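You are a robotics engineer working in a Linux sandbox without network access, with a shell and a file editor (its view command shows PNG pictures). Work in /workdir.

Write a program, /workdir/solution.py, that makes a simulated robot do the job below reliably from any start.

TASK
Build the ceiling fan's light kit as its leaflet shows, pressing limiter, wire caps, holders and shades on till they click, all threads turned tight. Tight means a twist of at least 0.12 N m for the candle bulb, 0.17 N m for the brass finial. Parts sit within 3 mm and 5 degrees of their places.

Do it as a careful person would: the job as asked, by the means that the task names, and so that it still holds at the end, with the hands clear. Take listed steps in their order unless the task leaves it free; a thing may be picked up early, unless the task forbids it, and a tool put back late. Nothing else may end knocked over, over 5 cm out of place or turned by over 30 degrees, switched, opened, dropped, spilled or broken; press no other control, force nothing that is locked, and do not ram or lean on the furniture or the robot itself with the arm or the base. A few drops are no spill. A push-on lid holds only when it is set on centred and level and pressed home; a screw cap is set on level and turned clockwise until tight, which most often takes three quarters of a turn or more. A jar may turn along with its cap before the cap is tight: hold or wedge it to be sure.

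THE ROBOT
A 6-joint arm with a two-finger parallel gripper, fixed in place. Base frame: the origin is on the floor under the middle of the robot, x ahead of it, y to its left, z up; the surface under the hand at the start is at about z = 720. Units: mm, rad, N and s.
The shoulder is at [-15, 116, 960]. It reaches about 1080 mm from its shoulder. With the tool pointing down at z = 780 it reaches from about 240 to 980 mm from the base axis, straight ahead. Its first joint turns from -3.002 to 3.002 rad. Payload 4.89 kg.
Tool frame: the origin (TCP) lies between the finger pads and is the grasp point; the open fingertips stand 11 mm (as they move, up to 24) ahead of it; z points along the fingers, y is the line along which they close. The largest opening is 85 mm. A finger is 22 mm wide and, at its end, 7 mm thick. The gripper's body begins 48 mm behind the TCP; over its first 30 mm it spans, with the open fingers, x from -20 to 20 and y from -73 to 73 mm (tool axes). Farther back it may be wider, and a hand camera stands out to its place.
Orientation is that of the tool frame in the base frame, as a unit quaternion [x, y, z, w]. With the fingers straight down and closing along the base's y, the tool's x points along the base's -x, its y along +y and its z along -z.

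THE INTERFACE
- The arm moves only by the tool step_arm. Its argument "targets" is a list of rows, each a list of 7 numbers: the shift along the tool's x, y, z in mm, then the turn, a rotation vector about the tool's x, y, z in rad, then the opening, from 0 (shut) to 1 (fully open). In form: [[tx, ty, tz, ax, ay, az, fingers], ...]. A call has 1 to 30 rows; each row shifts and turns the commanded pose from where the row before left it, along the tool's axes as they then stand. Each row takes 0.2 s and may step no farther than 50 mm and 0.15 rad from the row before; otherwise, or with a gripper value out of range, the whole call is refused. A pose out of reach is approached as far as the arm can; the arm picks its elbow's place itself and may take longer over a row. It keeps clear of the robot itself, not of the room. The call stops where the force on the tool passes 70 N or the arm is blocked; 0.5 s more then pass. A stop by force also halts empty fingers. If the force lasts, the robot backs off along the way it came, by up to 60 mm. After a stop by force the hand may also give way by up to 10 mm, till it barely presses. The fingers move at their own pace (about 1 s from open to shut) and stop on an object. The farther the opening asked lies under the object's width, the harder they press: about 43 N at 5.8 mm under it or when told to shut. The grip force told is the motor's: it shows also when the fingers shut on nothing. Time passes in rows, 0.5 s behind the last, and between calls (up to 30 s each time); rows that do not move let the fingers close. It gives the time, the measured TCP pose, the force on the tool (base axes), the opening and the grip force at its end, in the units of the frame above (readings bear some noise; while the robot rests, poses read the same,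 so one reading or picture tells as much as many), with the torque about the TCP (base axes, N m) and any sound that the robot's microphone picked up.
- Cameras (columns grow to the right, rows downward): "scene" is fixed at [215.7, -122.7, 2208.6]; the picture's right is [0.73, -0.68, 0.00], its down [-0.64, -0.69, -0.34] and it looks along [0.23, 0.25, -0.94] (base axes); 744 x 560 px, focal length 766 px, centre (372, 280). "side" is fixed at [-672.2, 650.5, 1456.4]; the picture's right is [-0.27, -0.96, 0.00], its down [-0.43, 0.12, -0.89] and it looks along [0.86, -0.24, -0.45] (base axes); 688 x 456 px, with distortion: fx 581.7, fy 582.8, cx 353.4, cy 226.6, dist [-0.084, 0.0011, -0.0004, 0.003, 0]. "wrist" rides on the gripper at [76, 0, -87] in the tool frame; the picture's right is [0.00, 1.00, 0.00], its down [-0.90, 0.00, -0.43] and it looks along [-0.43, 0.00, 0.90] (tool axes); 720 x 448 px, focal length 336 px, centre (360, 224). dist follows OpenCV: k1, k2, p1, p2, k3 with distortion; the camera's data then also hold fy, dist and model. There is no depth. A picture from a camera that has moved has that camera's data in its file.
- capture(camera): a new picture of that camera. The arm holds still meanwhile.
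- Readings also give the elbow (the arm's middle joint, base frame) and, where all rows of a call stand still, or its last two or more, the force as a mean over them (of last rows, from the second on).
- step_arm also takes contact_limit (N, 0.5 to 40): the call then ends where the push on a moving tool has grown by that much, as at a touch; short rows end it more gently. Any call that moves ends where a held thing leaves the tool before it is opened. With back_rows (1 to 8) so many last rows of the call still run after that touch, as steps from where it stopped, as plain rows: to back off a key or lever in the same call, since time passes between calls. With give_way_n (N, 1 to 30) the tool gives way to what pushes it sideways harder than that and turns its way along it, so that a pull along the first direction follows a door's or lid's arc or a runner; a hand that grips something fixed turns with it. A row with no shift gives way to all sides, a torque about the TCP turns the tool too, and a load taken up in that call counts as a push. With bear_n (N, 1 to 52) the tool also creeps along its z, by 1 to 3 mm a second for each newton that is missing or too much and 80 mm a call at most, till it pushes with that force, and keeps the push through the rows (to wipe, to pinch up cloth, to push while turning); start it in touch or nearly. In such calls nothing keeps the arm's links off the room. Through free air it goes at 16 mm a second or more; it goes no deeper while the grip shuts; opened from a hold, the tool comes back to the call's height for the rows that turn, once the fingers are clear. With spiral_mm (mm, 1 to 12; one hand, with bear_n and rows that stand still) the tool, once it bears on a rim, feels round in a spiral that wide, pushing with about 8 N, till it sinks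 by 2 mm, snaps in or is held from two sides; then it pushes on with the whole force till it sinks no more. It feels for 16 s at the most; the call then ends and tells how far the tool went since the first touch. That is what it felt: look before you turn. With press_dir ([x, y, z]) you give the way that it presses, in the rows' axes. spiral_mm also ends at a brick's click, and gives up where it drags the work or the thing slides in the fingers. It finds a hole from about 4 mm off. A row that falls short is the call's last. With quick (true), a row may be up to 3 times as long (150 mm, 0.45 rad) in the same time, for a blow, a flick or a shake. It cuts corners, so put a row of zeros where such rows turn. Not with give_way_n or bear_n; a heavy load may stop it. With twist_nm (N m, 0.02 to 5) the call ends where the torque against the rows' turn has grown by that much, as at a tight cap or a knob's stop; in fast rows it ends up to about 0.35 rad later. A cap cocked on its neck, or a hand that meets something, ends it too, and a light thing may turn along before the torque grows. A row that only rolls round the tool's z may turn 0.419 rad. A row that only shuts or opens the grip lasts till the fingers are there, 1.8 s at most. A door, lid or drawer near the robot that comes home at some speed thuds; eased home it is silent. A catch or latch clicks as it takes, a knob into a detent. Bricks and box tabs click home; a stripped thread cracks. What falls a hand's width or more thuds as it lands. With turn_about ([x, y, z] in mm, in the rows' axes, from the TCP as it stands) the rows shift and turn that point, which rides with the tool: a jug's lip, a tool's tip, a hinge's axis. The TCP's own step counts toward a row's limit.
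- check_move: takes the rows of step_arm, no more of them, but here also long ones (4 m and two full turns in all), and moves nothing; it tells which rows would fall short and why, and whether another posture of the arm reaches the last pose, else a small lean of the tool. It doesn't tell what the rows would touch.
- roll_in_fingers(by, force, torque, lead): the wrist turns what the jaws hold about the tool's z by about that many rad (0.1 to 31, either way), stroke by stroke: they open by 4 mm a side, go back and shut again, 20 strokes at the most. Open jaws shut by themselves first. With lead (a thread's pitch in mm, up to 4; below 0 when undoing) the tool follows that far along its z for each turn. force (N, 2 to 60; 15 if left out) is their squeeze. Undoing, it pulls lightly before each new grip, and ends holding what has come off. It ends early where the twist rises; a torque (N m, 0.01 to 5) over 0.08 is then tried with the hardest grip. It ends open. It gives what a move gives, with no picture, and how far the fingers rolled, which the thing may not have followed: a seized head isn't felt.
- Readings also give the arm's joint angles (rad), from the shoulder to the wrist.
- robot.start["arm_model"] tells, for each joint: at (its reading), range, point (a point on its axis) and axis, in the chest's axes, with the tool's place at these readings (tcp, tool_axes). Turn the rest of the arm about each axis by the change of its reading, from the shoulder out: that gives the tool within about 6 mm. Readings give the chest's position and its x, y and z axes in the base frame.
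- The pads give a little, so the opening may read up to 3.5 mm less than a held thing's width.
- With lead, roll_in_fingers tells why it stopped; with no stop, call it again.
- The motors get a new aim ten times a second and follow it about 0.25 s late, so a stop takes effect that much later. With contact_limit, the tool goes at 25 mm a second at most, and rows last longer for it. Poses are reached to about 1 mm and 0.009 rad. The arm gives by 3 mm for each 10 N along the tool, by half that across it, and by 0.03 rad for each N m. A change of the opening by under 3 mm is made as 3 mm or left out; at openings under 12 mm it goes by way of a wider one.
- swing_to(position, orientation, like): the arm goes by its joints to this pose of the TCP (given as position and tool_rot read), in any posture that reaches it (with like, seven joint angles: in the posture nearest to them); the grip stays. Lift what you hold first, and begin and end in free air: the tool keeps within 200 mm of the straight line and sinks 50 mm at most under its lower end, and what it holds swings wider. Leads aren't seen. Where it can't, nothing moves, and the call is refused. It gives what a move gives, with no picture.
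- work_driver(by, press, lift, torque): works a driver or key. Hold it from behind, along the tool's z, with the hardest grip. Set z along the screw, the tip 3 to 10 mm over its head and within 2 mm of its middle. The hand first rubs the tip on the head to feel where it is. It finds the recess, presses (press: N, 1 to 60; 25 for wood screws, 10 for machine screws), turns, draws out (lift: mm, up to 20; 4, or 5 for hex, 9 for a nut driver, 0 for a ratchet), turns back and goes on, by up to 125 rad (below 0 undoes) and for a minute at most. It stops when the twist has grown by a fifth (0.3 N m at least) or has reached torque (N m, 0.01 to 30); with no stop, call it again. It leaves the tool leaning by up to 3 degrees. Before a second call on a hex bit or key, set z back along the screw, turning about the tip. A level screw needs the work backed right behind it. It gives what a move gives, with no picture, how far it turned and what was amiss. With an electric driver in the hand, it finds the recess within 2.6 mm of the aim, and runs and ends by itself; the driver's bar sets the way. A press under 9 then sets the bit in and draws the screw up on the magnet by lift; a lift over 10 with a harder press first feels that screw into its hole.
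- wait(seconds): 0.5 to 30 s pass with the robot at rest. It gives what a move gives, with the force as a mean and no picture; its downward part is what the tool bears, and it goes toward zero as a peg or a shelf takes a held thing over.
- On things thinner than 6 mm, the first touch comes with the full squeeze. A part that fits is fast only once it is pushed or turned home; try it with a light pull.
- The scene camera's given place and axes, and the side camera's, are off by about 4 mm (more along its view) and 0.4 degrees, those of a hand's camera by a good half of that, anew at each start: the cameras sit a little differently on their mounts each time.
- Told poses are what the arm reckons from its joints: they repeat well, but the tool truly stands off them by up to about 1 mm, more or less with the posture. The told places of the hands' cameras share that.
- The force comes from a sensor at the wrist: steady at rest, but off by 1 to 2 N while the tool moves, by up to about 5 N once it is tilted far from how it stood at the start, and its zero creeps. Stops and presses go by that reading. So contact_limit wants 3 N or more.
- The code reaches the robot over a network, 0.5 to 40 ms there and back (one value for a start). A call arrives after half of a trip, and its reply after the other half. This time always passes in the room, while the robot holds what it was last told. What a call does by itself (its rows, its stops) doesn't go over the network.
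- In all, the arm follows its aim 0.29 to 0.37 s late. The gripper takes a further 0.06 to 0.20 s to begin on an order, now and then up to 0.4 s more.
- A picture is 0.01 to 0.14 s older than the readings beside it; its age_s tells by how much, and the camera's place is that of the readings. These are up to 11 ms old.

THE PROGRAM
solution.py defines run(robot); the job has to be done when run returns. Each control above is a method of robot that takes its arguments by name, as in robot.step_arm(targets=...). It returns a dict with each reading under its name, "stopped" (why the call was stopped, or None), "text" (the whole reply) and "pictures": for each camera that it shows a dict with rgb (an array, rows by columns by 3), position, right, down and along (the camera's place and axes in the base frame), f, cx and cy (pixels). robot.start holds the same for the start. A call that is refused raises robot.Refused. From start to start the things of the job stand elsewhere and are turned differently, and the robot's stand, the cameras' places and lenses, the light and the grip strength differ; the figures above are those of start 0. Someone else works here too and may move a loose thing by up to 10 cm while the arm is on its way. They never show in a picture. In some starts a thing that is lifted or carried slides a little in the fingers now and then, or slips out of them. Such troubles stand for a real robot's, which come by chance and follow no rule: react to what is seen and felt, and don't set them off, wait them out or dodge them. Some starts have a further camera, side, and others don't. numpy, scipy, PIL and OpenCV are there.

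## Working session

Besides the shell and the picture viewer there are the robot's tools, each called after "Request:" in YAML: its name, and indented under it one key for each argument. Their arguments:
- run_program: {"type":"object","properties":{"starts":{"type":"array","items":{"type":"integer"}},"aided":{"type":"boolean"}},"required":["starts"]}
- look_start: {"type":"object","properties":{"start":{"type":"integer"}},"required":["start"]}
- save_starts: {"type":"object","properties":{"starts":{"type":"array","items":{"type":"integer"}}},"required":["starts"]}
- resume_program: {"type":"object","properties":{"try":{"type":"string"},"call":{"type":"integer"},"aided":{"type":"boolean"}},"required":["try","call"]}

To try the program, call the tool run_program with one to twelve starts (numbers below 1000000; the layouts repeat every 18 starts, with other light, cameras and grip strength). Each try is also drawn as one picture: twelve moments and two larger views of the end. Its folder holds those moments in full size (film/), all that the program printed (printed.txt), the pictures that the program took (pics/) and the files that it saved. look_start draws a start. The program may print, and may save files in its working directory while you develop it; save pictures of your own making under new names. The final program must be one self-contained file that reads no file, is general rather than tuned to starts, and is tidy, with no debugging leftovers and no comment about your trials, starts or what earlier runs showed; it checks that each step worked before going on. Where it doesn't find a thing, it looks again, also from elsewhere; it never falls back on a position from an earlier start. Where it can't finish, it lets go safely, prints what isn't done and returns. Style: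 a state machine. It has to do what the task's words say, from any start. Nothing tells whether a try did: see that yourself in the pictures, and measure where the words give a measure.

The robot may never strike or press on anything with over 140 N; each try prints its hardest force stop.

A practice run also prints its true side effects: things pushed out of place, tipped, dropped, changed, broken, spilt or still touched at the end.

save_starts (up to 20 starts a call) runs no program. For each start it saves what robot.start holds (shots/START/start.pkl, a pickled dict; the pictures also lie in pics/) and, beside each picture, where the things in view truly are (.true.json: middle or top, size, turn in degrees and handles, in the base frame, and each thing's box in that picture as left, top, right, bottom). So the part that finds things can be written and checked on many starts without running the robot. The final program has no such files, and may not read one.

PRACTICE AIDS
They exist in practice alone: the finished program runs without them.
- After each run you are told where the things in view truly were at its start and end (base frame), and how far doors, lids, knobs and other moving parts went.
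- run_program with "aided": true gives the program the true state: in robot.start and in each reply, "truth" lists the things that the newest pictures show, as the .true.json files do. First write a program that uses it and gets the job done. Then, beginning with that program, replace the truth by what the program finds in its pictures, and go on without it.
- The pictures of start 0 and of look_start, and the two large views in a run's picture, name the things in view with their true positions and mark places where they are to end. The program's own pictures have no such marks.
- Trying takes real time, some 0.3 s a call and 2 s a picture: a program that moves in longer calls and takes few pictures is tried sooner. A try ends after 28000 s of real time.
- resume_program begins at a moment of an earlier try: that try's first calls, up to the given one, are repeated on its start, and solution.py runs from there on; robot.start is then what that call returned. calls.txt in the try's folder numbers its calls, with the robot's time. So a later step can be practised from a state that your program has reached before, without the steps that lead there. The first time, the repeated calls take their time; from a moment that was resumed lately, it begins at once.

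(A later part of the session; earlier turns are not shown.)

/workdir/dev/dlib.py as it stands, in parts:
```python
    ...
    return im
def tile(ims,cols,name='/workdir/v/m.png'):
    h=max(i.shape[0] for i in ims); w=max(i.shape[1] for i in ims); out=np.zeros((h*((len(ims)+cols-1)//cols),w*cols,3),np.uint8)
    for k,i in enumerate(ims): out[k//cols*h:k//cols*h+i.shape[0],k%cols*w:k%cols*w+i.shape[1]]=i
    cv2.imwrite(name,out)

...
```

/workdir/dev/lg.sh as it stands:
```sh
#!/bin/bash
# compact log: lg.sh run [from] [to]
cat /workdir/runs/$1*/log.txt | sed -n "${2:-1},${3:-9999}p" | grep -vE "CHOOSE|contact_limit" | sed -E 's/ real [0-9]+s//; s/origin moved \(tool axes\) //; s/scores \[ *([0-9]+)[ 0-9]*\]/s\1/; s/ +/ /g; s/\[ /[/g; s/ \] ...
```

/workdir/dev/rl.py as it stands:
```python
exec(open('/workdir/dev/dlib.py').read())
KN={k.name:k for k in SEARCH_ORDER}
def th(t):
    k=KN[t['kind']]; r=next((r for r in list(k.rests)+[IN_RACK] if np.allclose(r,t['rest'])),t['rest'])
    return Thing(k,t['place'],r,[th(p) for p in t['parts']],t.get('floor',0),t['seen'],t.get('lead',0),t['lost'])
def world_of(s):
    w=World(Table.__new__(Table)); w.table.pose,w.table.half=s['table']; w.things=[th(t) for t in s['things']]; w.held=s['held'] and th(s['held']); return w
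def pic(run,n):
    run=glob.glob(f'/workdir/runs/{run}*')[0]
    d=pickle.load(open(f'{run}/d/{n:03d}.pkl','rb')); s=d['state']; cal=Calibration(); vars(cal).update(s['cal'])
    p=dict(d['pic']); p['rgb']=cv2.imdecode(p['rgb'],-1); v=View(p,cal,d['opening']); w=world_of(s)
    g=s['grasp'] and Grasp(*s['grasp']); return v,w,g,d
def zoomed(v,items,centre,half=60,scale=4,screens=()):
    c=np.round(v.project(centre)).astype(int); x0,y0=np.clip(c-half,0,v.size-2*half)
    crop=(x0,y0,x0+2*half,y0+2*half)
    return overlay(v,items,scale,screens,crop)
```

Request:
run_program:
  starts: [39,40,41,42,44,45,46,47]

```text
start 39: the program ran to its end; ended at 1839 s after 898 calls; force stops 0; side effects: none; picture: runs/049_start39/film.png
truly, at the start (base frame, mm): fan light fitter middle [523.0, 241.0, 791.0], turned -45.0 degrees; hub cover middle [876.0, 252.0, 747.0], turned 152.0 degrees; shade holder middle [549.0, 56.0, 730.0], turned -51.0 degrees; candle bulb middle [666.0, 332.0, 738.0], turned -159.0 degrees; glass shade middle [380.0, 609.0, 768.0], turned -58.0 degrees; shade holder middle [601.0, -15.0, 730.0], turned -44.0 degrees; candle bulb middle [735.0, 252.0, 738.0], turned -127.0 degrees; glass shade middle [502.0, 463.0, 768.0], turned -44.0 degrees; shade holder middle [706.0, -120.0, 730.0], turned 111.0 degrees; candle bulb middle [774.0, -182.0, 738.0], turned -131.0 degrees; glass shade middle [370.0, 396.0, 768.0], turned -44.0 degrees; shade holder middle [806.0, 110.0, 730.0], turned -19.0 degrees; candle bulb middle [852.0, -106.0, 738.0], turned 96.0 degrees; glass shade middle [189.0, 543.0, 768.0], turned 119.0 degrees; wire cap middle [285.0, 283.0, 727.0], turned 31.0 degrees; wire cap middle [465.0, 112.0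, 727.0], turned 121.0 degrees
truly, at the end (base frame, mm): fan light fitter middle [522.0, 237.0, 791.0], turned -46.0 degrees; hub cover middle [522.0, 237.0, 821.0], turned 156.0 degrees; shade holder middle [634.0, 234.0, 796.0], turned -81.0 degrees; candle bulb middle [519.0, 125.0, 848.0], turned -135.0 degrees; glass shade middle [519.0, 125.0, 838.0], turned 46.0 degrees; shade holder middle [525.0, 349.0, 796.0], turned 4.0 degrees; candle bulb middle [410.0, 240.0, 848.0], turned 57.0 degrees; glass shade middle [634.0, 234.0, 838.0], turned 43.0 degrees; shade holder middle [410.0, 240.0, 796.0], turned 66.0 degrees; candle bulb middle [525.0, 349.0, 848.0], turned 83.0 degrees; glass shade middle [525.0, 349.0, 838.0], turned 138.0 degrees; shade holder middle [519.0, 125.0, 796.0], turned 175.0 degrees; candle bulb middle [634.0, 234.0, 848.0], turned -36.0 degrees; glass shade middle [410.0, 240.0, 838.0], turned 78.0 degrees; wire cap middle [495.0, 238.0, 807.0], turned -134.0 degrees; wire cap middle [522.0, 265.0, 807.0], turned 68.0 degrees
shade: the part slipped out of the fingers
The light kit is built.

start 40: the program ran to its end; ended at 1655 s after 828 calls; force stops 0; side effects: none; picture: runs/049_start40/film.png
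truly, at the start (base frame, mm): fan light fitter middle [594.0, 244.0, 791.0], turned 129.0 degrees; hub cover middle [827.0, 94.0, 747.0], turned -92.0 degrees; shade holder middle [404.0, 171.0, 730.0], turned 34.0 degrees; candle bulb middle [729.0, 150.0, 738.0], turned -132.0 degrees; glass shade middle [304.0, 634.0, 768.0], turned 1.0 degrees; shade holder middle [615.0, -78.0, 730.0], turned -45.0 degrees; candle bulb middle [534.0, 44.0, 738.0], turned -30.0 degrees; glass shade middle [347.0, 392.0, 768.0], turned -43.0 degrees; shade holder middle [735.0, -201.0, 730.0], turned 105.0 degrees; candle bulb middle [859.0, -254.0, 738.0], turned -38.0 degrees; glass shade middle [249.0, 298.0, 768.0], turned 50.0 degrees; shade holder middle [932.0, -213.0, 730.0], turned -162.0 degrees; candle bulb middle [645.0, -157.0, 738.0], turned 72.0 degrees; glass shade middle [211.0, 460.0, 768.0], turned 150.0 degrees; wire cap middle [435.0, 318.0, 727.0], turned 125.0 degrees; wire cap middle [342.0, 242.0, 727.0], turned -168.0 degrees
truly, at the end (base frame, mm): fan light fitter middle [598.0, 244.0, 791.0], turned 128.0 degrees; hub cover middle [598.0, 244.0, 821.0], turned -81.0 degrees; shade holder middle [709.0, 231.0, 796.0], turned -43.0 degrees; candle bulb middle [709.0, 231.0, 848.0], turned -118.0 degrees; glass shade middle [486.0, 257.0, 838.0], turned -144.0 degrees; shade holder middle [610.0, 356.0, 796.0], turned -17.0 degrees; candle bulb middle [610.0, 356.0, 848.0], turned -179.0 degrees; glass shade middle [709.0, 231.0, 838.0], turned 69.0 degrees; shade holder middle [585.0, 133.0, 796.0], turned -54.0 degrees; candle bulb middle [486.0, 257.0, 848.0], turned 142.0 degrees; glass shade middle [610.0, 356.0, 838.0], turned 75.0 degrees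; shade holder middle [486.0, 257.0, 796.0], turned 165.0 degrees; candle bulb middle [585.0, 133.0, 848.0], turned -100.0 degrees; glass shade middle [585.0, 133.0, 838.0], turned 50.0 degrees; wire cap middle [625.0, 240.0, 807.0], turned -53.0 degrees; wattage limiter middle [582.0, 264.0, 805.0], turned -51.0 degrees
The light kit is built.

start 41: the program ran to its end; ended at 1907 s after 988 calls; force stops 0; side effects: none; picture: runs/049_start41/film.png
truly, at the start (base frame, mm): fan light fitter middle [548.0, 281.0, 791.0], turned 57.0 degrees; hub cover middle [809.0, 106.0, 747.0], turned -51.0 degrees; shade holder middle [378.0, 155.0, 730.0], turned -54.0 degrees; candle bulb middle [410.0, 72.0, 738.0], turned -133.0 degrees; glass shade middle [205.0, 598.0, 768.0], turned -128.0 degrees; shade holder middle [528.0, 10.0, 730.0], turned -72.0 degrees; candle bulb middle [732.0, 201.0, 738.0], turned 42.0 degrees; glass shade middle [363.0, 536.0, 768.0], turned 113.0 degrees; shade holder middle [597.0, -73.0, 730.0], turned 114.0 degrees; candle bulb middle [687.0, -142.0, 738.0], turned 63.0 degrees; glass shade middle [300.0, 322.0, 768.0], turned -42.0 degrees; shade holder middle [871.0, -48.0, 730.0], turned -129.0 degrees; candle bulb middle [754.0, -215.0, 738.0], turned -174.0 degrees; glass shade middle [179.0, 415.0, 768.0], turned -111.0 degrees; wire cap middle [415.0, 451.0, 727.0], turned 131.0 degrees; wire cap middle [438.0, 402.0, 727.0], turned -71.0 degrees
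truly, at the end (base frame, mm): fan light fitter middle [548.0, 282.0, 791.0], turned 56.0 degrees; hub cover middle [548.0, 282.0, 821.0], turned -39.0 degrees; shade holder middle [658.0, 304.0, 796.0], turned -95.0 degrees; candle bulb middle [438.0, 260.0, 848.0], turned -78.0 degrees; glass shade middle [570.0, 172.0, 838.0], turned -18.0 degrees; shade holder middle [526.0, 392.0, 796.0], turned -4.0 degrees; candle bulb middle [658.0, 304.0, 848.0], turned -27.0 degrees; glass shade middle [658.0, 304.0, 838.0], turned -176.0 degrees; shade holder middle [570.0, 172.0, 796.0], turned -10.0 degrees; candle bulb middle [526.0, 392.0, 848.0], turned -159.0 degrees; glass shade middle [332.0, 381.0, 758.0], turned 0.0 degrees; shade holder middle [438.0, 260.0, 796.0], turned 176.0 degrees; candle bulb middle [570.0, 172.0, 848.0], turned -116.0 degrees; glass shade middle [526.0, 392.0, 838.0], turned 86.0 degrees; wire cap middle [521.0, 276.0, 807.0], turned -119.0 degrees; wire cap middle [553.0, 255.0, 807.0], turned -55.0 degrees
shade: the part slipped out of the fingers
shade: it is not to be seen
shade: it is not to be seen
dev stop

start 42: the program ran to its end; ended at 1867 s after 901 calls; force stops 0; side effects: none; picture: runs/049_start42/film.png
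truly, at the start (base frame, mm): fan light fitter middle [588.0, 208.0, 791.0], turned -48.0 degrees; hub cover middle [885.0, 99.0, 747.0], turned -139.0 degrees; shade holder middle [801.0, 45.0, 730.0], turned 47.0 degrees; candle bulb middle [905.0, -5.0, 738.0], turned 45.0 degrees; glass shade middle [383.0, 520.0, 768.0], turned -53.0 degrees; shade holder middle [607.0, 15.0, 730.0], turned -50.0 degrees; candle bulb middle [811.0, 217.0, 738.0], turned -36.0 degrees; glass shade middle [532.0, 435.0, 768.0], turned 26.0 degrees; shade holder middle [930.0, -119.0, 730.0], turned -156.0 degrees; candle bulb middle [730.0, -93.0, 738.0], turned -29.0 degrees; glass shade middle [366.0, 278.0, 768.0], turned -34.0 degrees; shade holder middle [815.0, -208.0, 730.0], turned 142.0 degrees; candle bulb middle [895.0, -263.0, 738.0], turned 119.0 degrees; glass shade middle [200.0, 409.0, 768.0], turned -44.0 degrees; wire cap middle [698.0, 85.0, 727.0], turned -66.0 degrees; wire cap middle [755.0, 309.0, 727.0], turned 141.0 degrees
truly, at the end (base frame, mm): fan light fitter middle [583.0, 210.0, 791.0], turned -51.0 degrees; hub cover middle [583.0, 211.0, 821.0], turned -129.0 degrees; shade holder middle [595.0, 321.0, 796.0], turned -134.0 degrees; candle bulb middle [472.0, 222.0, 848.0], turned -63.0 degrees; glass shade middle [571.0, 99.0, 838.0], turned -162.0 degrees; shade holder middle [695.0, 198.0, 796.0], turned 33.0 degrees; candle bulb middle [695.0, 198.0, 848.0], turned -58.0 degrees; glass shade middle [595.0, 321.0, 838.0], turned 18.0 degrees; shade holder middle [571.0, 99.0, 796.0], turned 25.0 degrees; candle bulb middle [571.0, 99.0, 848.0], turned -65.0 degrees; glass shade middle [695.0, 198.0, 838.0], turned 116.0 degrees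; shade holder middle [472.0, 222.0, 796.0], turned 105.0 degrees; candle bulb middle [595.0, 321.0, 848.0], turned -177.0 degrees; glass shade middle [472.0, 222.0, 838.0], turned 179.0 degrees; wire cap middle [585.0, 238.0, 807.0], turned 59.0 degrees; wattage limiter middle [599.0, 191.0, 805.0], turned -51.0 degrees
finial: the part slipped out of the fingers
The light kit is built.

start 44: the program ran to its end; ended at 1715 s after 834 calls; force stops 0; side effects: none; picture: runs/049_start44/film.png
truly, at the start (base frame, mm): fan light fitter middle [590.0, 289.0, 791.0], turned -12.0 degrees; hub cover middle [826.0, 190.0, 747.0], turned -23.0 degrees; shade holder middle [442.0, 157.0, 730.0], turned -15.0 degrees; candle bulb middle [656.0, -22.0, 738.0], turned -53.0 degrees; glass shade middle [281.0, 617.0, 768.0], turned 155.0 degrees; shade holder middle [565.0, 38.0, 730.0], turned 169.0 degrees; candle bulb middle [708.0, 103.0, 738.0], turned -37.0 degrees; glass shade middle [405.0, 459.0, 768.0], turned 79.0 degrees; shade holder middle [704.0, -107.0, 730.0], turned -92.0 degrees; candle bulb middle [920.0, -110.0, 738.0], turned -47.0 degrees; glass shade middle [288.0, 331.0, 768.0], turned -40.0 degrees; shade holder middle [760.0, -190.0, 730.0], turned -11.0 degrees; candle bulb middle [848.0, -61.0, 738.0], turned -136.0 degrees; glass shade middle [151.0, 502.0, 768.0], turned 66.0 degrees; wire cap middle [619.0, -82.0, 727.0], turned 32.0 degrees; wire cap middle [730.0, 150.0, 727.0], turned 73.0 degrees
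truly, at the end (base frame, mm): fan light fitter middle [585.0, 297.0, 791.0], turned -18.0 degrees; hub cover middle [584.0, 297.0, 821.0], turned -10.0 degrees; shade holder middle [684.0, 349.0, 796.0], turned -162.0 degrees; candle bulb middle [684.0, 349.0, 848.0], turned -43.0 degrees; glass shade middle [534.0, 397.0, 838.0], turned -176.0 degrees; shade holder middle [636.0, 198.0, 796.0], turned 176.0 degrees; candle bulb middle [534.0, 397.0, 848.0], turned 101.0 degrees; glass shade middle [684.0, 349.0, 838.0], turned 1.0 degrees; shade holder middle [534.0, 397.0, 796.0], turned -32.0 degrees; candle bulb middle [485.0, 246.0, 848.0], turned -77.0 degrees; glass shade middle [636.0, 198.0, 838.0], turned -58.0 degrees; shade holder middle [485.0, 246.0, 796.0], turned 133.0 degrees; candle bulb middle [636.0, 198.0, 848.0], turned -96.0 degrees; glass shade middle [485.0, 246.0, 838.0], turned 109.0 degrees; wire cap middle [560.0, 286.0, 807.0], turned -121.0 degrees; wire cap middle [572.0, 322.0, 807.0], turned -158.0 degrees
The light kit is built.

start 45: the program ran to its end; ended at 2023 s after 974 calls; force stops 0; side effects: none; picture: runs/049_start45/film.png
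truly, at the start (base frame, mm): fan light fitter middle [629.0, 276.0, 791.0], turned -45.0 degrees; hub cover middle [901.0, 103.0, 747.0], turned -47.0 degrees; shade holder middle [658.0, 92.0, 730.0], turned -45.0 degrees; candle bulb middle [1083.0, -41.0, 738.0], turned -99.0 degrees; glass shade middle [442.0, 621.0, 768.0], turned 37.0 degrees; shade holder middle [737.0, -18.0, 730.0], turned 136.0 degrees; candle bulb middle [944.0, -4.0, 738.0], turned 45.0 degrees; glass shade middle [534.0, 472.0, 768.0], turned -152.0 degrees; shade holder middle [823.0, -104.0, 730.0], turned 169.0 degrees; candle bulb middle [577.0, 124.0, 738.0], turned -18.0 degrees; glass shade middle [415.0, 369.0, 768.0], turned -48.0 degrees; shade holder middle [947.0, -165.0, 730.0], turned 153.0 degrees; candle bulb middle [812.0, 245.0, 738.0], turned 75.0 degrees; glass shade middle [299.0, 515.0, 768.0], turned -61.0 degrees; wire cap middle [706.0, 391.0, 727.0], turned -74.0 degrees; wire cap middle [684.0, 445.0, 727.0], turned 29.0 degrees
truly, at the end (base frame, mm): fan light fitter middle [632.0, 275.0, 791.0], turned -48.0 degrees; hub cover middle [632.0, 275.0, 821.0], turned -31.0 degrees; shade holder middle [744.0, 269.0, 796.0], turned -151.0 degrees; candle bulb middle [520.0, 281.0, 848.0], turned -152.0 degrees; glass shade middle [627.0, 163.0, 838.0], turned -177.0 degrees; shade holder middle [638.0, 387.0, 796.0], turned -175.0 degrees; candle bulb middle [627.0, 163.0, 848.0], turned -46.0 degrees; glass shade middle [744.0, 269.0, 838.0], turned 7.0 degrees; shade holder middle [627.0, 163.0, 796.0], turned 30.0 degrees; candle bulb middle [744.0, 269.0, 848.0], turned -33.0 degrees; glass shade middle [638.0, 387.0, 838.0], turned -55.0 degrees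; shade holder middle [520.0, 281.0, 796.0], turned 111.0 degrees; candle bulb middle [638.0, 387.0, 848.0], turned 102.0 degrees; glass shade middle [520.0, 281.0, 838.0], turned -159.0 degrees; wire cap middle [605.0, 277.0, 807.0], turned 164.0 degrees; wattage limiter middle [649.0, 257.0, 805.0], turned 132.0 degrees
The light kit is built.

start 46: the program ran to its end; ended at 583 s after 371 calls; force stops 0; side effects: none; picture: runs/049_start46/film.png
truly, at the start (base frame, mm): fan light fitter middle [603.0, 123.0, 791.0], turned -131.0 degrees; hub cover middle [938.0, 25.0, 747.0], turned -48.0 degrees; shade holder middle [646.0, -52.0, 730.0], turned -131.0 degrees; candle bulb middle [922.0, -170.0, 738.0], turned -91.0 degrees; glass shade middle [242.0, 492.0, 768.0], turned -133.0 degrees; shade holder middle [704.0, -121.0, 730.0], turned -38.0 degrees; candle bulb middle [819.0, 175.0, 738.0], turned -171.0 degrees; glass shade middle [576.0, 391.0, 768.0], turned -142.0 degrees; shade holder middle [1000.0, -280.0, 730.0], turned -54.0 degrees; candle bulb middle [852.0, -279.0, 738.0], turned 44.0 degrees; glass shade middle [439.0, 221.0, 768.0], turned -50.0 degrees; shade holder middle [782.0, 71.0, 730.0], turned -90.0 degrees; candle bulb middle [776.0, -202.0, 738.0], turned -90.0 degrees; glass shade middle [318.0, 359.0, 768.0], turned -21.0 degrees; wire cap middle [334.0, 198.0, 727.0], turned -4.0 degrees; wire cap middle [665.0, 303.0, 727.0], turned 86.0 degrees
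truly, at the end (base frame, mm): fan light fitter middle [603.0, 123.0, 791.0], turned -131.0 degrees; hub cover middle [603.0, 122.0, 821.0], turned -49.0 degrees; shade holder middle [646.0, -52.0, 730.0], turned -131.0 degrees; candle bulb middle [922.0, -170.0, 738.0], turned -91.0 degrees; glass shade middle [242.0, 492.0, 768.0], turned -133.0 degrees; shade holder middle [704.0, -121.0, 730.0], turned -38.0 degrees; candle bulb middle [819.0, 175.0, 738.0], turned -171.0 degrees; glass shade middle [576.0, 391.0, 768.0], turned -142.0 degrees; shade holder middle [1000.0, -280.0, 730.0], turned -54.0 degrees; candle bulb middle [852.0, -279.0, 738.0], turned 44.0 degrees; glass shade middle [480.0, 555.0, 768.0], turned -21.0 degrees; shade holder middle [782.0, 71.0, 730.0], turned -90.0 degrees; candle bulb middle [776.0, -202.0, 738.0], turned -90.0 degrees; glass shade middle [318.0, 359.0, 768.0], turned -21.0 degrees; wire cap middle [601.0, 150.0, 807.0], turned 57.0 degrees; wire cap middle [630.0, 125.0, 807.0], turned -48.0 degrees
finial: the part slipped out of the fingers
Not done: finial, holder, holder, holder, holder, bulb, bulb, bulb, bulb, shade, shade, shade, shade

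start 47: the program ran to its end; ended at 2390 s after 1226 calls; force stops 0; side effects: none; picture: runs/049_start47/film.png
truly, at the start (base frame, mm): fan light fitter middle [559.0, 205.0, 791.0], turned -45.0 degrees; hub cover middle [826.0, 48.0, 747.0], turned -45.0 degrees; shade holder middle [493.0, 23.0, 730.0], turned -54.0 degrees; candle bulb middle [872.0, -97.0, 736.0], turned -7.0 degrees; glass shade middle [279.0, 651.0, 768.0], turned -114.0 degrees; shade holder middle [616.0, 6.0, 730.0], turned -50.0 degrees; candle bulb middle [659.0, 100.0, 736.0], turned 171.0 degrees; glass shade middle [505.0, 494.0, 768.0], turned -73.0 degrees; shade holder middle [649.0, -101.0, 730.0], turned 54.0 degrees; candle bulb middle [972.0, 80.0, 738.0], turned 90.0 degrees; glass shade middle [409.0, 333.0, 768.0], turned -46.0 degrees; shade holder middle [881.0, -191.0, 730.0], turned -64.0 degrees; candle bulb middle [770.0, 211.0, 738.0], turned -138.0 degrees; glass shade middle [245.0, 442.0, 768.0], turned 62.0 degrees; wire cap middle [668.0, 353.0, 727.0], turned -84.0 degrees; wire cap middle [731.0, 268.0, 727.0], turned 97.0 degrees
truly, at the end (base frame, mm): fan light fitter middle [556.0, 208.0, 791.0], turned -46.0 degrees; hub cover middle [556.0, 208.0, 821.0], turned -32.0 degrees; shade holder middle [668.0, 207.0, 796.0], turned -82.0 degrees; candle bulb middle [668.0, 207.0, 848.0], turned 48.0 degrees; glass shade middle [444.0, 210.0, 838.0], turned 132.0 degrees; shade holder middle [558.0, 320.0, 796.0], turned 0.0 degrees; candle bulb middle [558.0, 320.0, 848.0], turned 90.0 degrees; glass shade middle [558.0, 320.0, 838.0], turned -59.0 degrees; shade holder middle [555.0, 96.0, 796.0], turned -90.0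 degrees; candle bulb middle [444.0, 210.0, 848.0], turned -103.0 degrees; glass shade middle [668.0, 207.0, 838.0], turned -127.0 degrees; shade holder middle [444.0, 210.0, 796.0], turned -105.0 degrees; candle bulb middle [555.0, 96.0, 848.0], turned -88.0 degrees; glass shade middle [555.0, 96.0, 838.0], turned 14.0 degrees; wire cap middle [529.0, 209.0, 807.0], turned -115.0 degrees; brass finial middle [556.0, 208.0, 865.0], turned -43.0 degrees
wire cap: the part slipped out of the fingers
holder: the fitter is not where it was
shade: the fingers did not close on the shade
The light kit is built.
```

```bash
cd /workdir; for s in 39 41 42 46 47; do echo "== $s"; W=230 dev/lg.sh 049_start$s | grep -v "other " | grep -B5 -A9 "slipped out" | grep -vE "residual|saw fitter" | cut -c1-210; done
```

```text
== 39
c683 p107 FETCH shade
c686 p108 saw shade [0.5 -0.5 0.4 0. 0.1 0.3] score 0.71 n285 
c690 p109 saw shade [0.1 0.1 -0.5 -0.2 -0.1 -3.4] score 0.77 n375 
c693 p109 feel short 0.3 F [0.3, 1.3, 0.4]
c696 p109 {} [398.9, 355.2, 923.4] F [-0.1, 1.1, -0.6] o 0.0 stopped in row 7: the held thing left the tool; the commanded pose is now the measured one
c697 p109 !! shade: the part slipped out of the fingers
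c697 p109 RECOVER shade
c699 p109 SEARCH shade
c702 p110 plan shade [384.8 371.9 768.4] seat w 6 lean 24
c702 p110 FETCH shade
c705 p111 saw shade [-0.4 -0.3 -0.4 -0.1 0.1 1.] score 0.74 n343 
c709 p112 saw shade LOST score 0.07 n382 
c711 p112 SEARCH shade
c714 p113 plan shade [502.4 462.3 767.8] seat w 6 lean 24
c714 p113 FETCH shade
== 41
c654 p104 FETCH shade
c657 p105 saw shade [0.4 1. -0.2 0.1 -0.1 0] score 0.80 n284 
c661 p106 saw shade [-0.1 -0.1 -0.1 -0.2 0 1.5] score 0.79 n388 
c664 p106 feel short -0.5 F [2.0, 0.6, -1.6]
c667 p106 {} [338.2, 291.3, 943.7] F [2.0, 0.1, -2.2] o 0.0 stopped in row 8: the held thing left the tool; the commanded pose is now the measured one
c668 p106 !! shade: the part slipped out of the fingers
c668 p106 RECOVER shade
c668 p106 SEARCH shade
c749 p129 plan shade [363.9 535.5 767.6] seat w 6 lean 24
c749 p129 FETCH shade
c752 p130 saw shade [0.1 0.4 -0.2 0.2 0.1 -6.1] score 0.76 n417 
c755 p131 saw shade [0.1 0.1 0. 0 0 -0.8] score 0.79 n389 
c758 p131 feel short 0.6 F [1.1, 0.9, -1.3]
c761 p131 CARRY shade
c764 p131 in hand: [-0.4 -0.6 0.4 0.1 0. 0.4] still 0.70 slid 0.70 363 
== 42
c238 p46 FETCH finial
c241 p47 saw finial [0.7 0.9 -0.1 -0.1 0 -0.5] score 0.61 n76 
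c245 p48 saw finial [0.1 -0.7 0.6 0 0 -0.2] score 0.73 n130 
c248 p48 feel short 0.8 F [0.1, -0.9, -1.4]
c251 p48 {} [475.6, 320.7, 804.1] F [0.4, -0.8, -1.6] o 0.0 stopped in row 5: the held thing left the tool; the commanded pose is now the measured one
c252 p48 !! finial: the part slipped out of the fingers
c252 p48 RECOVER finial
c254 p48 SEARCH finial
c257 p49 plan finial [478.6 324.2 732.7] handy w 34 lean 0
c257 p49 FETCH finial
c260 p50 saw finial [1.1 0.5 0. -0.1 0 -2.3] score 0.60 n76 
c264 p51 saw finial [0.2 -0.1 -0.1 -0.2 -0.1 0.2] score 0.61 n128 
c267 p51 feel short 0.5 F [0.7, -0.8, -1.2]
c270 p51 CARRY finial
c270 p51 PARK finial
== 46
c263 p50 FETCH finial
c266 p51 saw finial [-0.7 -0.2 0.5 -0.1 0 1.] score 0.59 n78 
c270 p52 saw finial [0.1 -0.3 0.4 -0.1 0. -0.5] score 0.66 n133 
c273 p52 feel short 1.3 F [0.1, 0.0, 1.1]
c276 p52 {} [446.8, 55.0, 889.6] F [0.4, 0.3, 0.8] o 0.0 stopped in row 9: the held thing left the tool; the commanded pose is now the measured one
c277 p52 !! finial: the part slipped out of the fingers
c277 p52 RECOVER finial
c279 p52 SEARCH finial
c284 p53 plan finial [451. 115.7 738.3] handy w 24 lean 27
c284 p53 FETCH finial
c287 p54 saw finial LOST score 0.29 n84 
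c287 p54 SEARCH finial
c290 p55 plan finial [450.6 117.3 738.3] handy w 24 lean 27
c290 p55 FETCH finial
c293 p56 saw finial LOST score 0.30 n92 
== 47
c131 p33 FETCH wire cap
c134 p34 saw wire cap [-2.4 -0.7 0.1 0. 0. -1.7] score 0.48 n35 
c138 p35 saw wire cap [-0.6 0.8 0.1 0. 0. -0.4] score 0.49 n47 
c141 p35 feel short 0.2 F [0.9, -0.4, 1.5]
c144 p35 {} [529.2, 688.1, 838.6] F [1.1, -0.7, 1.2] o 0.0 stopped in row 7: the held thing left the tool; the commanded pose is now the measured one
c145 p35 !! wire cap: the part slipped out of the fingers
c145 p35 RECOVER wire cap
c147 p35 SEARCH wire cap
c150 p36 plan wire cap [537.9 675.1 728.2] seat w 14 lean 36
c150 p36 FETCH wire cap
c153 p37 saw wire cap [0.1 0.5 0.1 0 0 -2.1] score 0.48 n35 
c157 p38 saw wire cap [-0.4 0.8 0.1 0. 0. 0.2] score 0.48 n47 
c160 p38 feel short 0.7 F [0.7, -0.6, 1.8]
c163 p38 CARRY wire cap
c168 p38 in hand: [1. -0.3 0.5 0.2 0. -0.2] still 0.05 slid 0.65 23 SLID 
```

View /workdir/runs/049_start46/film.png

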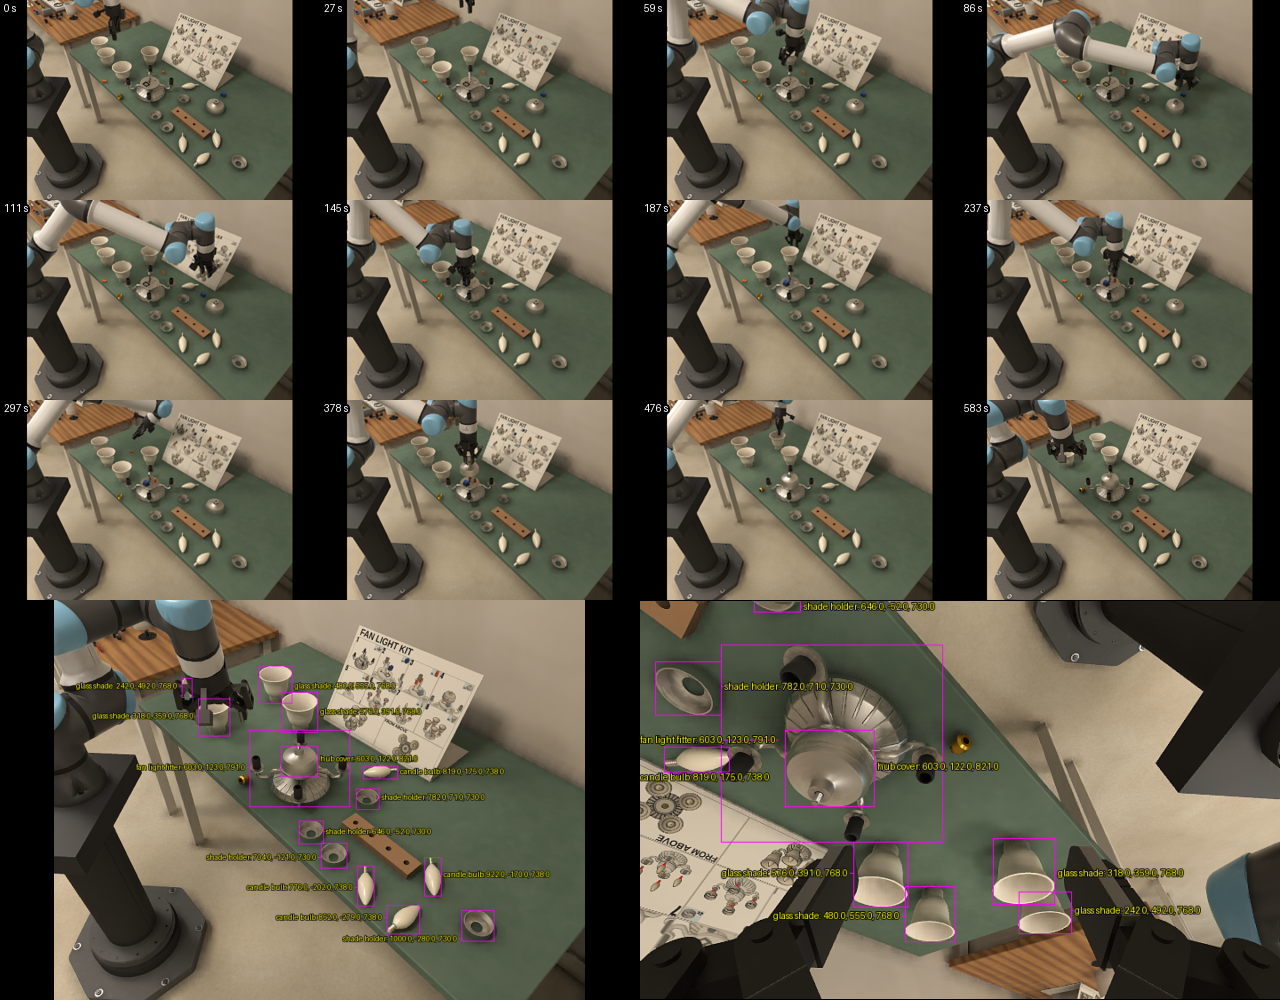

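```bash
cd /workdir && cat src/35_search.py && cat dev/t23.py && ls runs | grep 044 && grep -h "DROP" runs/04[34]*/log.txt | cut -c1-110 | head -50
```

```text
# ---------------------------------------------------------------------------------------------- search

TABLE_HEIGHT = 720.0
TINTS = (("table", 0, 0), ("pale", 0.19, 0.04), ("wood", 0.41, -0.17), ("orange", 0.7, -0.55), ("brass", 0.36, -0.7),
         ("blue", -0.15, 0.5))


def chroma(rgb):
    """Red and blue against green, on a scale that does not depend on the brightness."""
    logs = np.log(rgb + 6)
    return logs[..., ::2] - logs[..., 1:2]


class Table:
    """The green table top. Its frame lies in the middle, with x along its length and y towards the back."""

    def __init__(self, view):
        red, blue = np.moveaxis(chroma(view.smooth(1.5)), 2, 0)
        green = -red - blue / 2
        green = np.clip((green - np.percentile(green, 10)) * 250, 0, 255).astype(np.uint8)
        top = cv2.threshold(green, 0, 1, cv2.THRESH_OTSU)[1] > 0
        patches = ndimage.label(ndimage.binary_opening(top & (blue < np.median(blue[top]) + 0.12), np.ones((5, 5))))[0]
        sizes = np.bincount(patches[patches > 0])
        pixels = np.argwhere(sizes[patches] > 0.15 * sizes.max())[:, ::-1]
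        centre, size, angle = cv2.minAreaRect(view.on_level(pixels, TABLE_HEIGHT)[:, :2].astype(np.float32))
        back = heading((angle + 90 * (size[0] > size[1])) * DEG)
        self.pose = frame((*centre, TABLE_HEIGHT), axes(UP, np.cross(back * np.sign(back[:2] @ centre), UP)))
        self.half = np.sort(size)[::-1] / 2

    @property
    def height(self):
        return self.pose[2, 3]

    def inset(self, points):
        """How far inside the outline the points lie."""
        return (self.half - np.abs(apply(inverse(self.pose), points)[..., :2])).min(-1)

    def level(self, place, floor=0.0):
        """The place, put flat on the table or on a floor so far over it."""
        return yawed(bearing(place[:3, 0]), (*place[:2, 3], self.height + floor))

    def tint(self, views):
        """The colour of the top as these views show it."""
        points = self.grid(20).reshape(-1, 3)
        colours = [view.sample(view.smooth(), view.project(points)[None])[0][view.shows(points)] for view in views]
        return np.median(chroma(np.concatenate(colours)), 0)

    def grid(self, cell, level=0.0):
        x, y = np.meshgrid(*(np.arange(-half, half, cell) for half in self.half))
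        return apply(self.pose, np.stack([x, y, np.full_like(x, level)], -1))


class Patches:
    """The colours of a view on a coarse grid, without those that the hand and the known things account for."""

    CELL = 2

    def __init__(self, view, table):
        self.view = view
        pixels = np.stack(np.meshgrid(*(np.arange(0, size, self.CELL) for size in view.size)), -1)
        self.rays = view.rays(pixels).astype(np.float32)
        tints = chroma(view.smooth()[::self.CELL, ::self.CELL]) - view.calibration.table_tint
        self.colours = np.uint8(norm(tints[..., None, :] - np.float32([tint[1:] for tint in TINTS])).argmin(-1))
        self.open = ~ndimage.binary_dilation(self.covered(view.hand), iterations=2)
        self.open &= (table.inset(view.on_level(pixels, table.height + 10)) > 0) \
            | (table.inset(view.on_level(pixels, table.height + 100)) > 50)
        self.steep = self.open & (unit(self.rays)[..., 2] < -np.sin(28 * DEG))
        self.free = self.steep.copy()

    def coloured(self, name):
        return self.colours == [tint[0] for tint in TINTS].index(name)

    def covered(self, pieces):
        cover = np.zeros(self.colours.shape, bool)
        for piece in pieces:
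            cells = self.view.project(corners(piece))[:, ::-1] / self.CELL
            low, high = np.clip([cells.min(0), cells.max(0) + 1], 0, cover.shape).astype(int)
            window = slice(low[0], high[0]), slice(low[1], high[1])
            hits = first_hits([piece], self.view.eye, self.rays[window].reshape(-1, 3))
            cover[window] |= np.isfinite(hits).reshape(high - low)
        return cover

    def account_for(self, pieces):
        self.free &= ~ndimage.binary_dilation(self.covered(pieces), iterations=2)

    def share(self, colour, pieces, screens):
        """How much of what should show of these pieces has this colour."""
        cells = self.covered(pieces) & self.open
        if cells.any():
            rays = self.rays[cells]
            cells[cells] = first_hits(pieces, self.view.eye, rays) < first_hits(screens, self.view.eye, rays)
        return (self.coloured(colour) & cells).sum() / max(cells.sum(), 1)

    def strange(self, colour):
        """Whether a patch of this colour is left that nothing accounts for."""
        return ndimage.binary_erosion(self.coloured(colour) & self.free, np.ones((3, 3))).sum() > 4

    def votes(self, colour, points):
        """Whether each point is seen in this colour, and whether the table is seen through it."""
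        cells = (self.view.project(points) / self.CELL).astype(np.float32)
        images = self.coloured(colour) & self.free, self.coloured("table") & self.free
        return [cv2.remap(image.astype(np.float32), cells, None, cv2.INTER_LINEAR) for image in images]


def template(pieces, level, cell):
    """Weighs the outline from above, of all that is over this level, against a band round it."""
    reach = int(norm(skin(pieces, 40)[:, :2]).max() / cell) + 6
    x, y = np.meshgrid(*[np.arange(-3 * reach, 3 * reach + 1) * cell / 3] * 2)
    rays = np.column_stack([x.ravel(), y.ravel(), np.full(x.size, -5000.0)])
    inside = ndimage.binary_fill_holes((first_hits(pieces, UP * (level + 5000), rays) < 1).reshape(x.shape))[::3, ::3]
    band = ndimage.binary_dilation(inside, iterations=4) & ~inside
    return (inside / inside.sum() - 0.5 * band / band.sum()).astype(np.float32)


def likely_places(kind, pieces, patches, table, floor):
    """Poses on this floor at which the colours in the views suggest a thing of this kind, the likeliest first."""
    cell = 6.0 if kind is LEAFLET else 3.0
    grid = table.grid(cell, floor + kind.level)
    seen, through = np.sum([patch.votes(kind.colour, grid) for patch in patches], 0)
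    evidence = (seen - 2 * through) / (seen + 2 * through + 0.05)
    if ndimage.uniform_filter(evidence, 3).max() < 0.4:
        return []
    shape = template(placed(pieces, kind.rests[0]), kind.level, cell)
    angles, middle = np.arange(kind.steps) * 360 / kind.steps, (len(shape) // 2,) * 2
    shapes = [cv2.warpAffine(shape, cv2.getRotationMatrix2D(middle, -angle, 1), shape.shape) for angle in angles]
    scores = np.array([cv2.filter2D(evidence, -1, shape, borderType=cv2.BORDER_CONSTANT) for shape in shapes])
    best, turns = scores.max(0), angles[scores.argmax(0)] * DEG
    peaks = map(tuple, np.argwhere((best == ndimage.maximum_filter(best, 7)) & (best > 0.55)))
    return [frame(grid[peak] - UP * kind.level, table.pose[:3, :3] @ spin(UP * turns[peak]))
            for peak in sorted(peaks, key=lambda peak: -best[peak])]
exec(open('/workdir/dev/rl.py').read())
run=sys.argv[1]; ims=[]
for n in map(int,sys.argv[3:]):
    v,w,g,d=pic(run,n); k=float(sys.argv[2]); ims.append(cv2.resize(v.rgb[90:400,190:530,::-1],None,fx=k,fy=k,interpolation=cv2.INTER_CUBIC))
tile(ims,3)
044_start12
044_start14
044_start16
044_start3
044_start7
044_start9
[146s c70 p25]    DROP wire cap foot [280.4 495.9  85.8] from seat 350
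[181s c83 p28]    DROP wire cap foot [422.8 469.7 170.4] from seat 215
[414s c203 p54]    DROP cover foot [909.2 349.4  17. ] from seat 318
[99s c45 p19]    DROP limiter foot [890.2 114.   92.3] from seat 204
[130s c57 p22]    DROP limiter foot [914.2  59.  116.3] from seat 254
[94s c45 p19]    DROP limiter foot [610.7 302.4 167.5] from seat 44
[132s c61 p23]    DROP limiter foot [575.9 328.7 133.9] from seat 0
[97s c45 p19]    DROP limiter foot [881.2  69.6  61.9] from seat 374
[145s c62 p24]    DROP limiter foot [845.6  58.6  25.2] from seat 346
[97s c45 p19]    DROP limiter foot [630.3 256.7 160.7] from seat 112
[165s c73 p25]    DROP limiter foot [408.3 668.9  91.6] from seat 395
[109s c48 p20]    DROP limiter foot [368.5 792.1  31.9] from seat 603
[194s c87 p28]    DROP wire cap foot [360.8 675.3 129.7] from seat 459
[233s c102 p32]    DROP wire cap foot [358.3 796.1  49.8] from seat 563
```

```bash
cd /workdir && cat > dev/crop.py <<'E'
# crop.py run:pic:x,y,z[:half] ... -> v/m.png (raw crops round a point)
exec(open('/workdir/dev/rl.py').read())
ims=[]
for a in sys.argv[1:]:
    run,n,p,*h=a.split(':'); v,w,g,d=pic(run,int(n)); half=int(h[0]) if h else 50
    c=np.array([float(x) for x in p.split(',')]) if ',' in p else next(t for t in w.things if t.kind.name.endswith(p)).middle
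    im=zoomed(v,[],c,half,200/half); im=cv2.resize(im,(400,400)); cv2.putText(im,f'{run} {n}',(4,14),0,0.5,(0,255,255)); ims.append(im)
while len(ims)%3: ims.append(ims[0]*0)
cv2.imwrite('/workdir/v/m.png',np.vstack([np.hstack(ims[i:i+3]) for i in range(0,len(ims),3)]))
E
python3 dev/crop.py 049_start46:54:451,116,733:30 049_start46:55:451,116,733:30 049_start41:110:332,381,758:100 049_start39:19:limiter:50 049_start40:19:limiter:50 049_start42:19:limiter:50
```

```text
Traceback (most recent call last):
  File "/workdir/dev/crop.py", line 7, in <module>
    im=zoomed(v,[],c,half,200/half); im=cv2.resize(im,(400,400)); cv2.putText(im,f'{run} {n}',(4,14),0,0.5,(0,255,255)); ims.append(im)
  File "<string>", line 16, in zoomed
  File "<string>", line 17, in overlay
TypeError: slice indices must be integers or None or have an __index__ method
```

View /workdir/v/m.png

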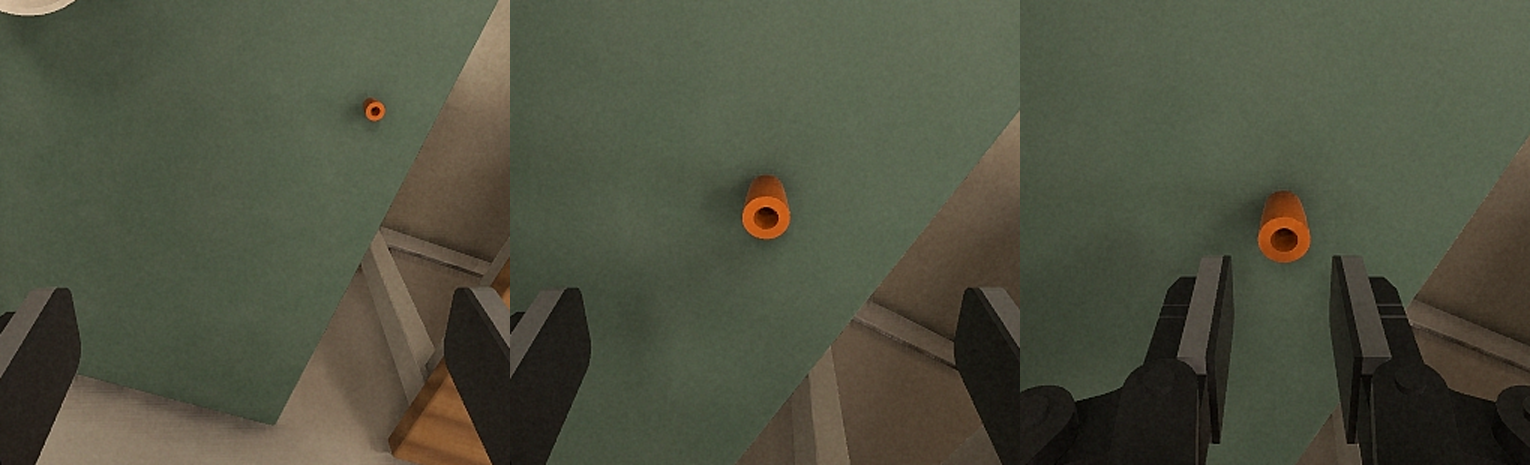

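```bash
cd /workdir && sed -i 's/zoomed(v,\[\],c,half,200\/half)/zoomed(v,[],c,half,max(200\/\/half,1))/' dev/crop.py && python3 dev/crop.py 049_start46:54:451,116,733:25 049_start46:55:451,116,733:25 049_start41:110:332,381,758:100 049_start39:19:limiter:50 049_start40:19:limiter:50 049_start42:19:limiter:50; for s in 3 14 16 7; do W=120 dev/lg.sh 044_start$s | grep -E "DROP|saw limiter|NEW" | head -8; echo; done
```

```text
c38 p18 saw limiter [1.2 -0.3 -0.1 0.1 0.3 0.6] score 0.84 n74 
c41 p19 saw limiter [-0.2 0.5 0.3 -0.1 -0.1 0.4] score 0.86 n81 
c45 p19 DROP limiter foot [881.2 69.6 61.9] from seat 374
c56 p23 saw limiter [5.3 -2.7 -0.1 -0.1 -0.1 7.8] score 0.54 n74 
c59 p24 saw limiter [0.3 -1. 0.3 0.1 0.1 -0.5] score 0.59 n79 
c62 p24 DROP limiter foot [845.6 58.6 25.2] from seat 346
c67 p26 saw limiter [0.1 1.9 0. -0.2 -0.1 -2.1] score 0.60 n74 
c70 p27 saw limiter [0.1 -0.2 0.1 0.3 0.1 1.2] score 0.56 n81 

c36 p17 saw limiter [1. -1.2 -0.1 0. 0 -0.1] score 0.80 n73 
c39 p18 saw limiter [-0.1 -0.1 0. 0 0 -0.1] score 0.78 n80 
c45 p19 DROP limiter foot [890.2 114. 92.3] from seat 204
c51 p21 saw limiter [0.5 -0.4 -0.1 0. -0.1 1.1] score 0.60 n50 
c54 p22 saw limiter [0.9 -0.2 0.1 0. 0.2 -2.2] score 0.59 n81 
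c57 p22 DROP limiter foot [914.2 59. 116.3] from seat 254
c62 p24 saw limiter [1.5 -0.5 0.1 0. 0 -0.4] score 0.47 n50 
c65 p25 saw limiter [-30.1 52.1 0.1 0.1 -0.1 176.3] score 0.03 n102 

c38 p18 saw limiter [0.4 -1.3 0.6 0 0.1 1.3] score 0.69 n72 
c41 p19 saw limiter [0.3 -0.4 -0.1 -0.1 0. 0.4] score 0.75 n79 
c45 p19 DROP limiter foot [610.7 302.4 167.5] from seat 44
c51 p21 saw limiter [2.3 -4. 0. -0.1 0.1 3.2] score 0.57 n72 
c54 p22 saw limiter [-0.1 -0.3 -0.1 0 0.1 0] score 0.59 n79 
c61 p23 DROP limiter foot [575.9 328.7 133.9] from seat 0
c67 p25 saw limiter [-1.3 -0.9 0 0.1 0. 3.4] score 0.58 n43 
c70 p26 saw limiter [0. 0. 0. 0. 0. 0.] score 0.58 n43 

c38 p18 saw limiter [0.8 -0.2 0 0 0.1 0.9] score 0.80 n74 
c41 p19 saw limiter [-0.1 -0.1 0.2 0.1 0.2 0] score 0.77 n81 
c45 p19 DROP limiter foot [630.3 256.7 160.7] from seat 112
c51 p21 saw limiter [1.3 0.3 -0.1 0 0. 1.] score 0.58 n48 
c54 p22 saw limiter [-0.1 -0.6 0.2 -0.2 -0.1 0.4] score 0.67 n79 
c67 p24 saw limiter [-0.2 -0.9 0. 0.1 0.1 -0.1] score 0.89 n60 
c70 p25 saw limiter [0 0. 0.1 0 0. 0.2] score 0.74 n81 
c73 p25 DROP limiter foot [408.3 668.9 91.6] from seat 395
Traceback (most recent call last):
  File "/workdir/dev/crop.py", line 6, in <module>
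    c=np.array([float(x) for x in p.split(',')]) if ',' in p else next(t for t in w.things if t.kind.name.endswith(p)).middle
                                                                  ~~~~^^^^^^^^^^^^^^^^^^^^^^^^^^^^^^^^^^^^^^^^^^^^^^^^
StopIteration
```

View /workdir/v/m.png

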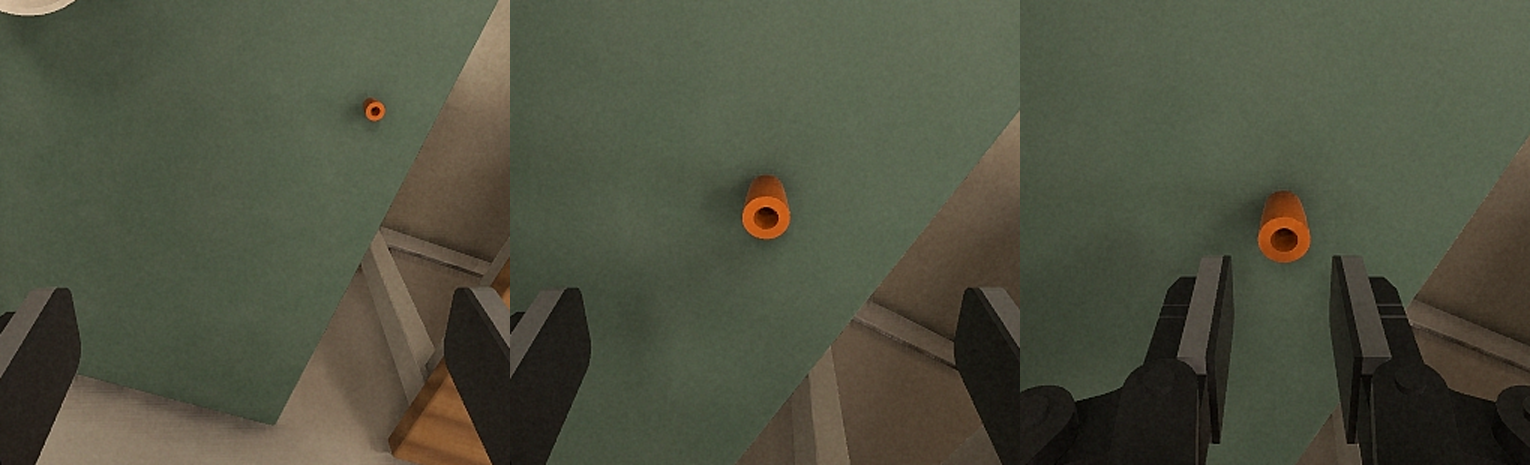

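```bash
cd /workdir && python3 dev/crop.py 049_start46:54:451,116,733:25 049_start46:55:451,116,733:25 049_start41:110:332,381,758:100 044_start3:19:limiter:50 044_start3:24:limiter:50 044_start3:27:limiter:50 044_start14:22:limiter:50 044_start16:22:limiter:50 044_start7:22:limiter:50 && echo ok
```

```text
ok
```

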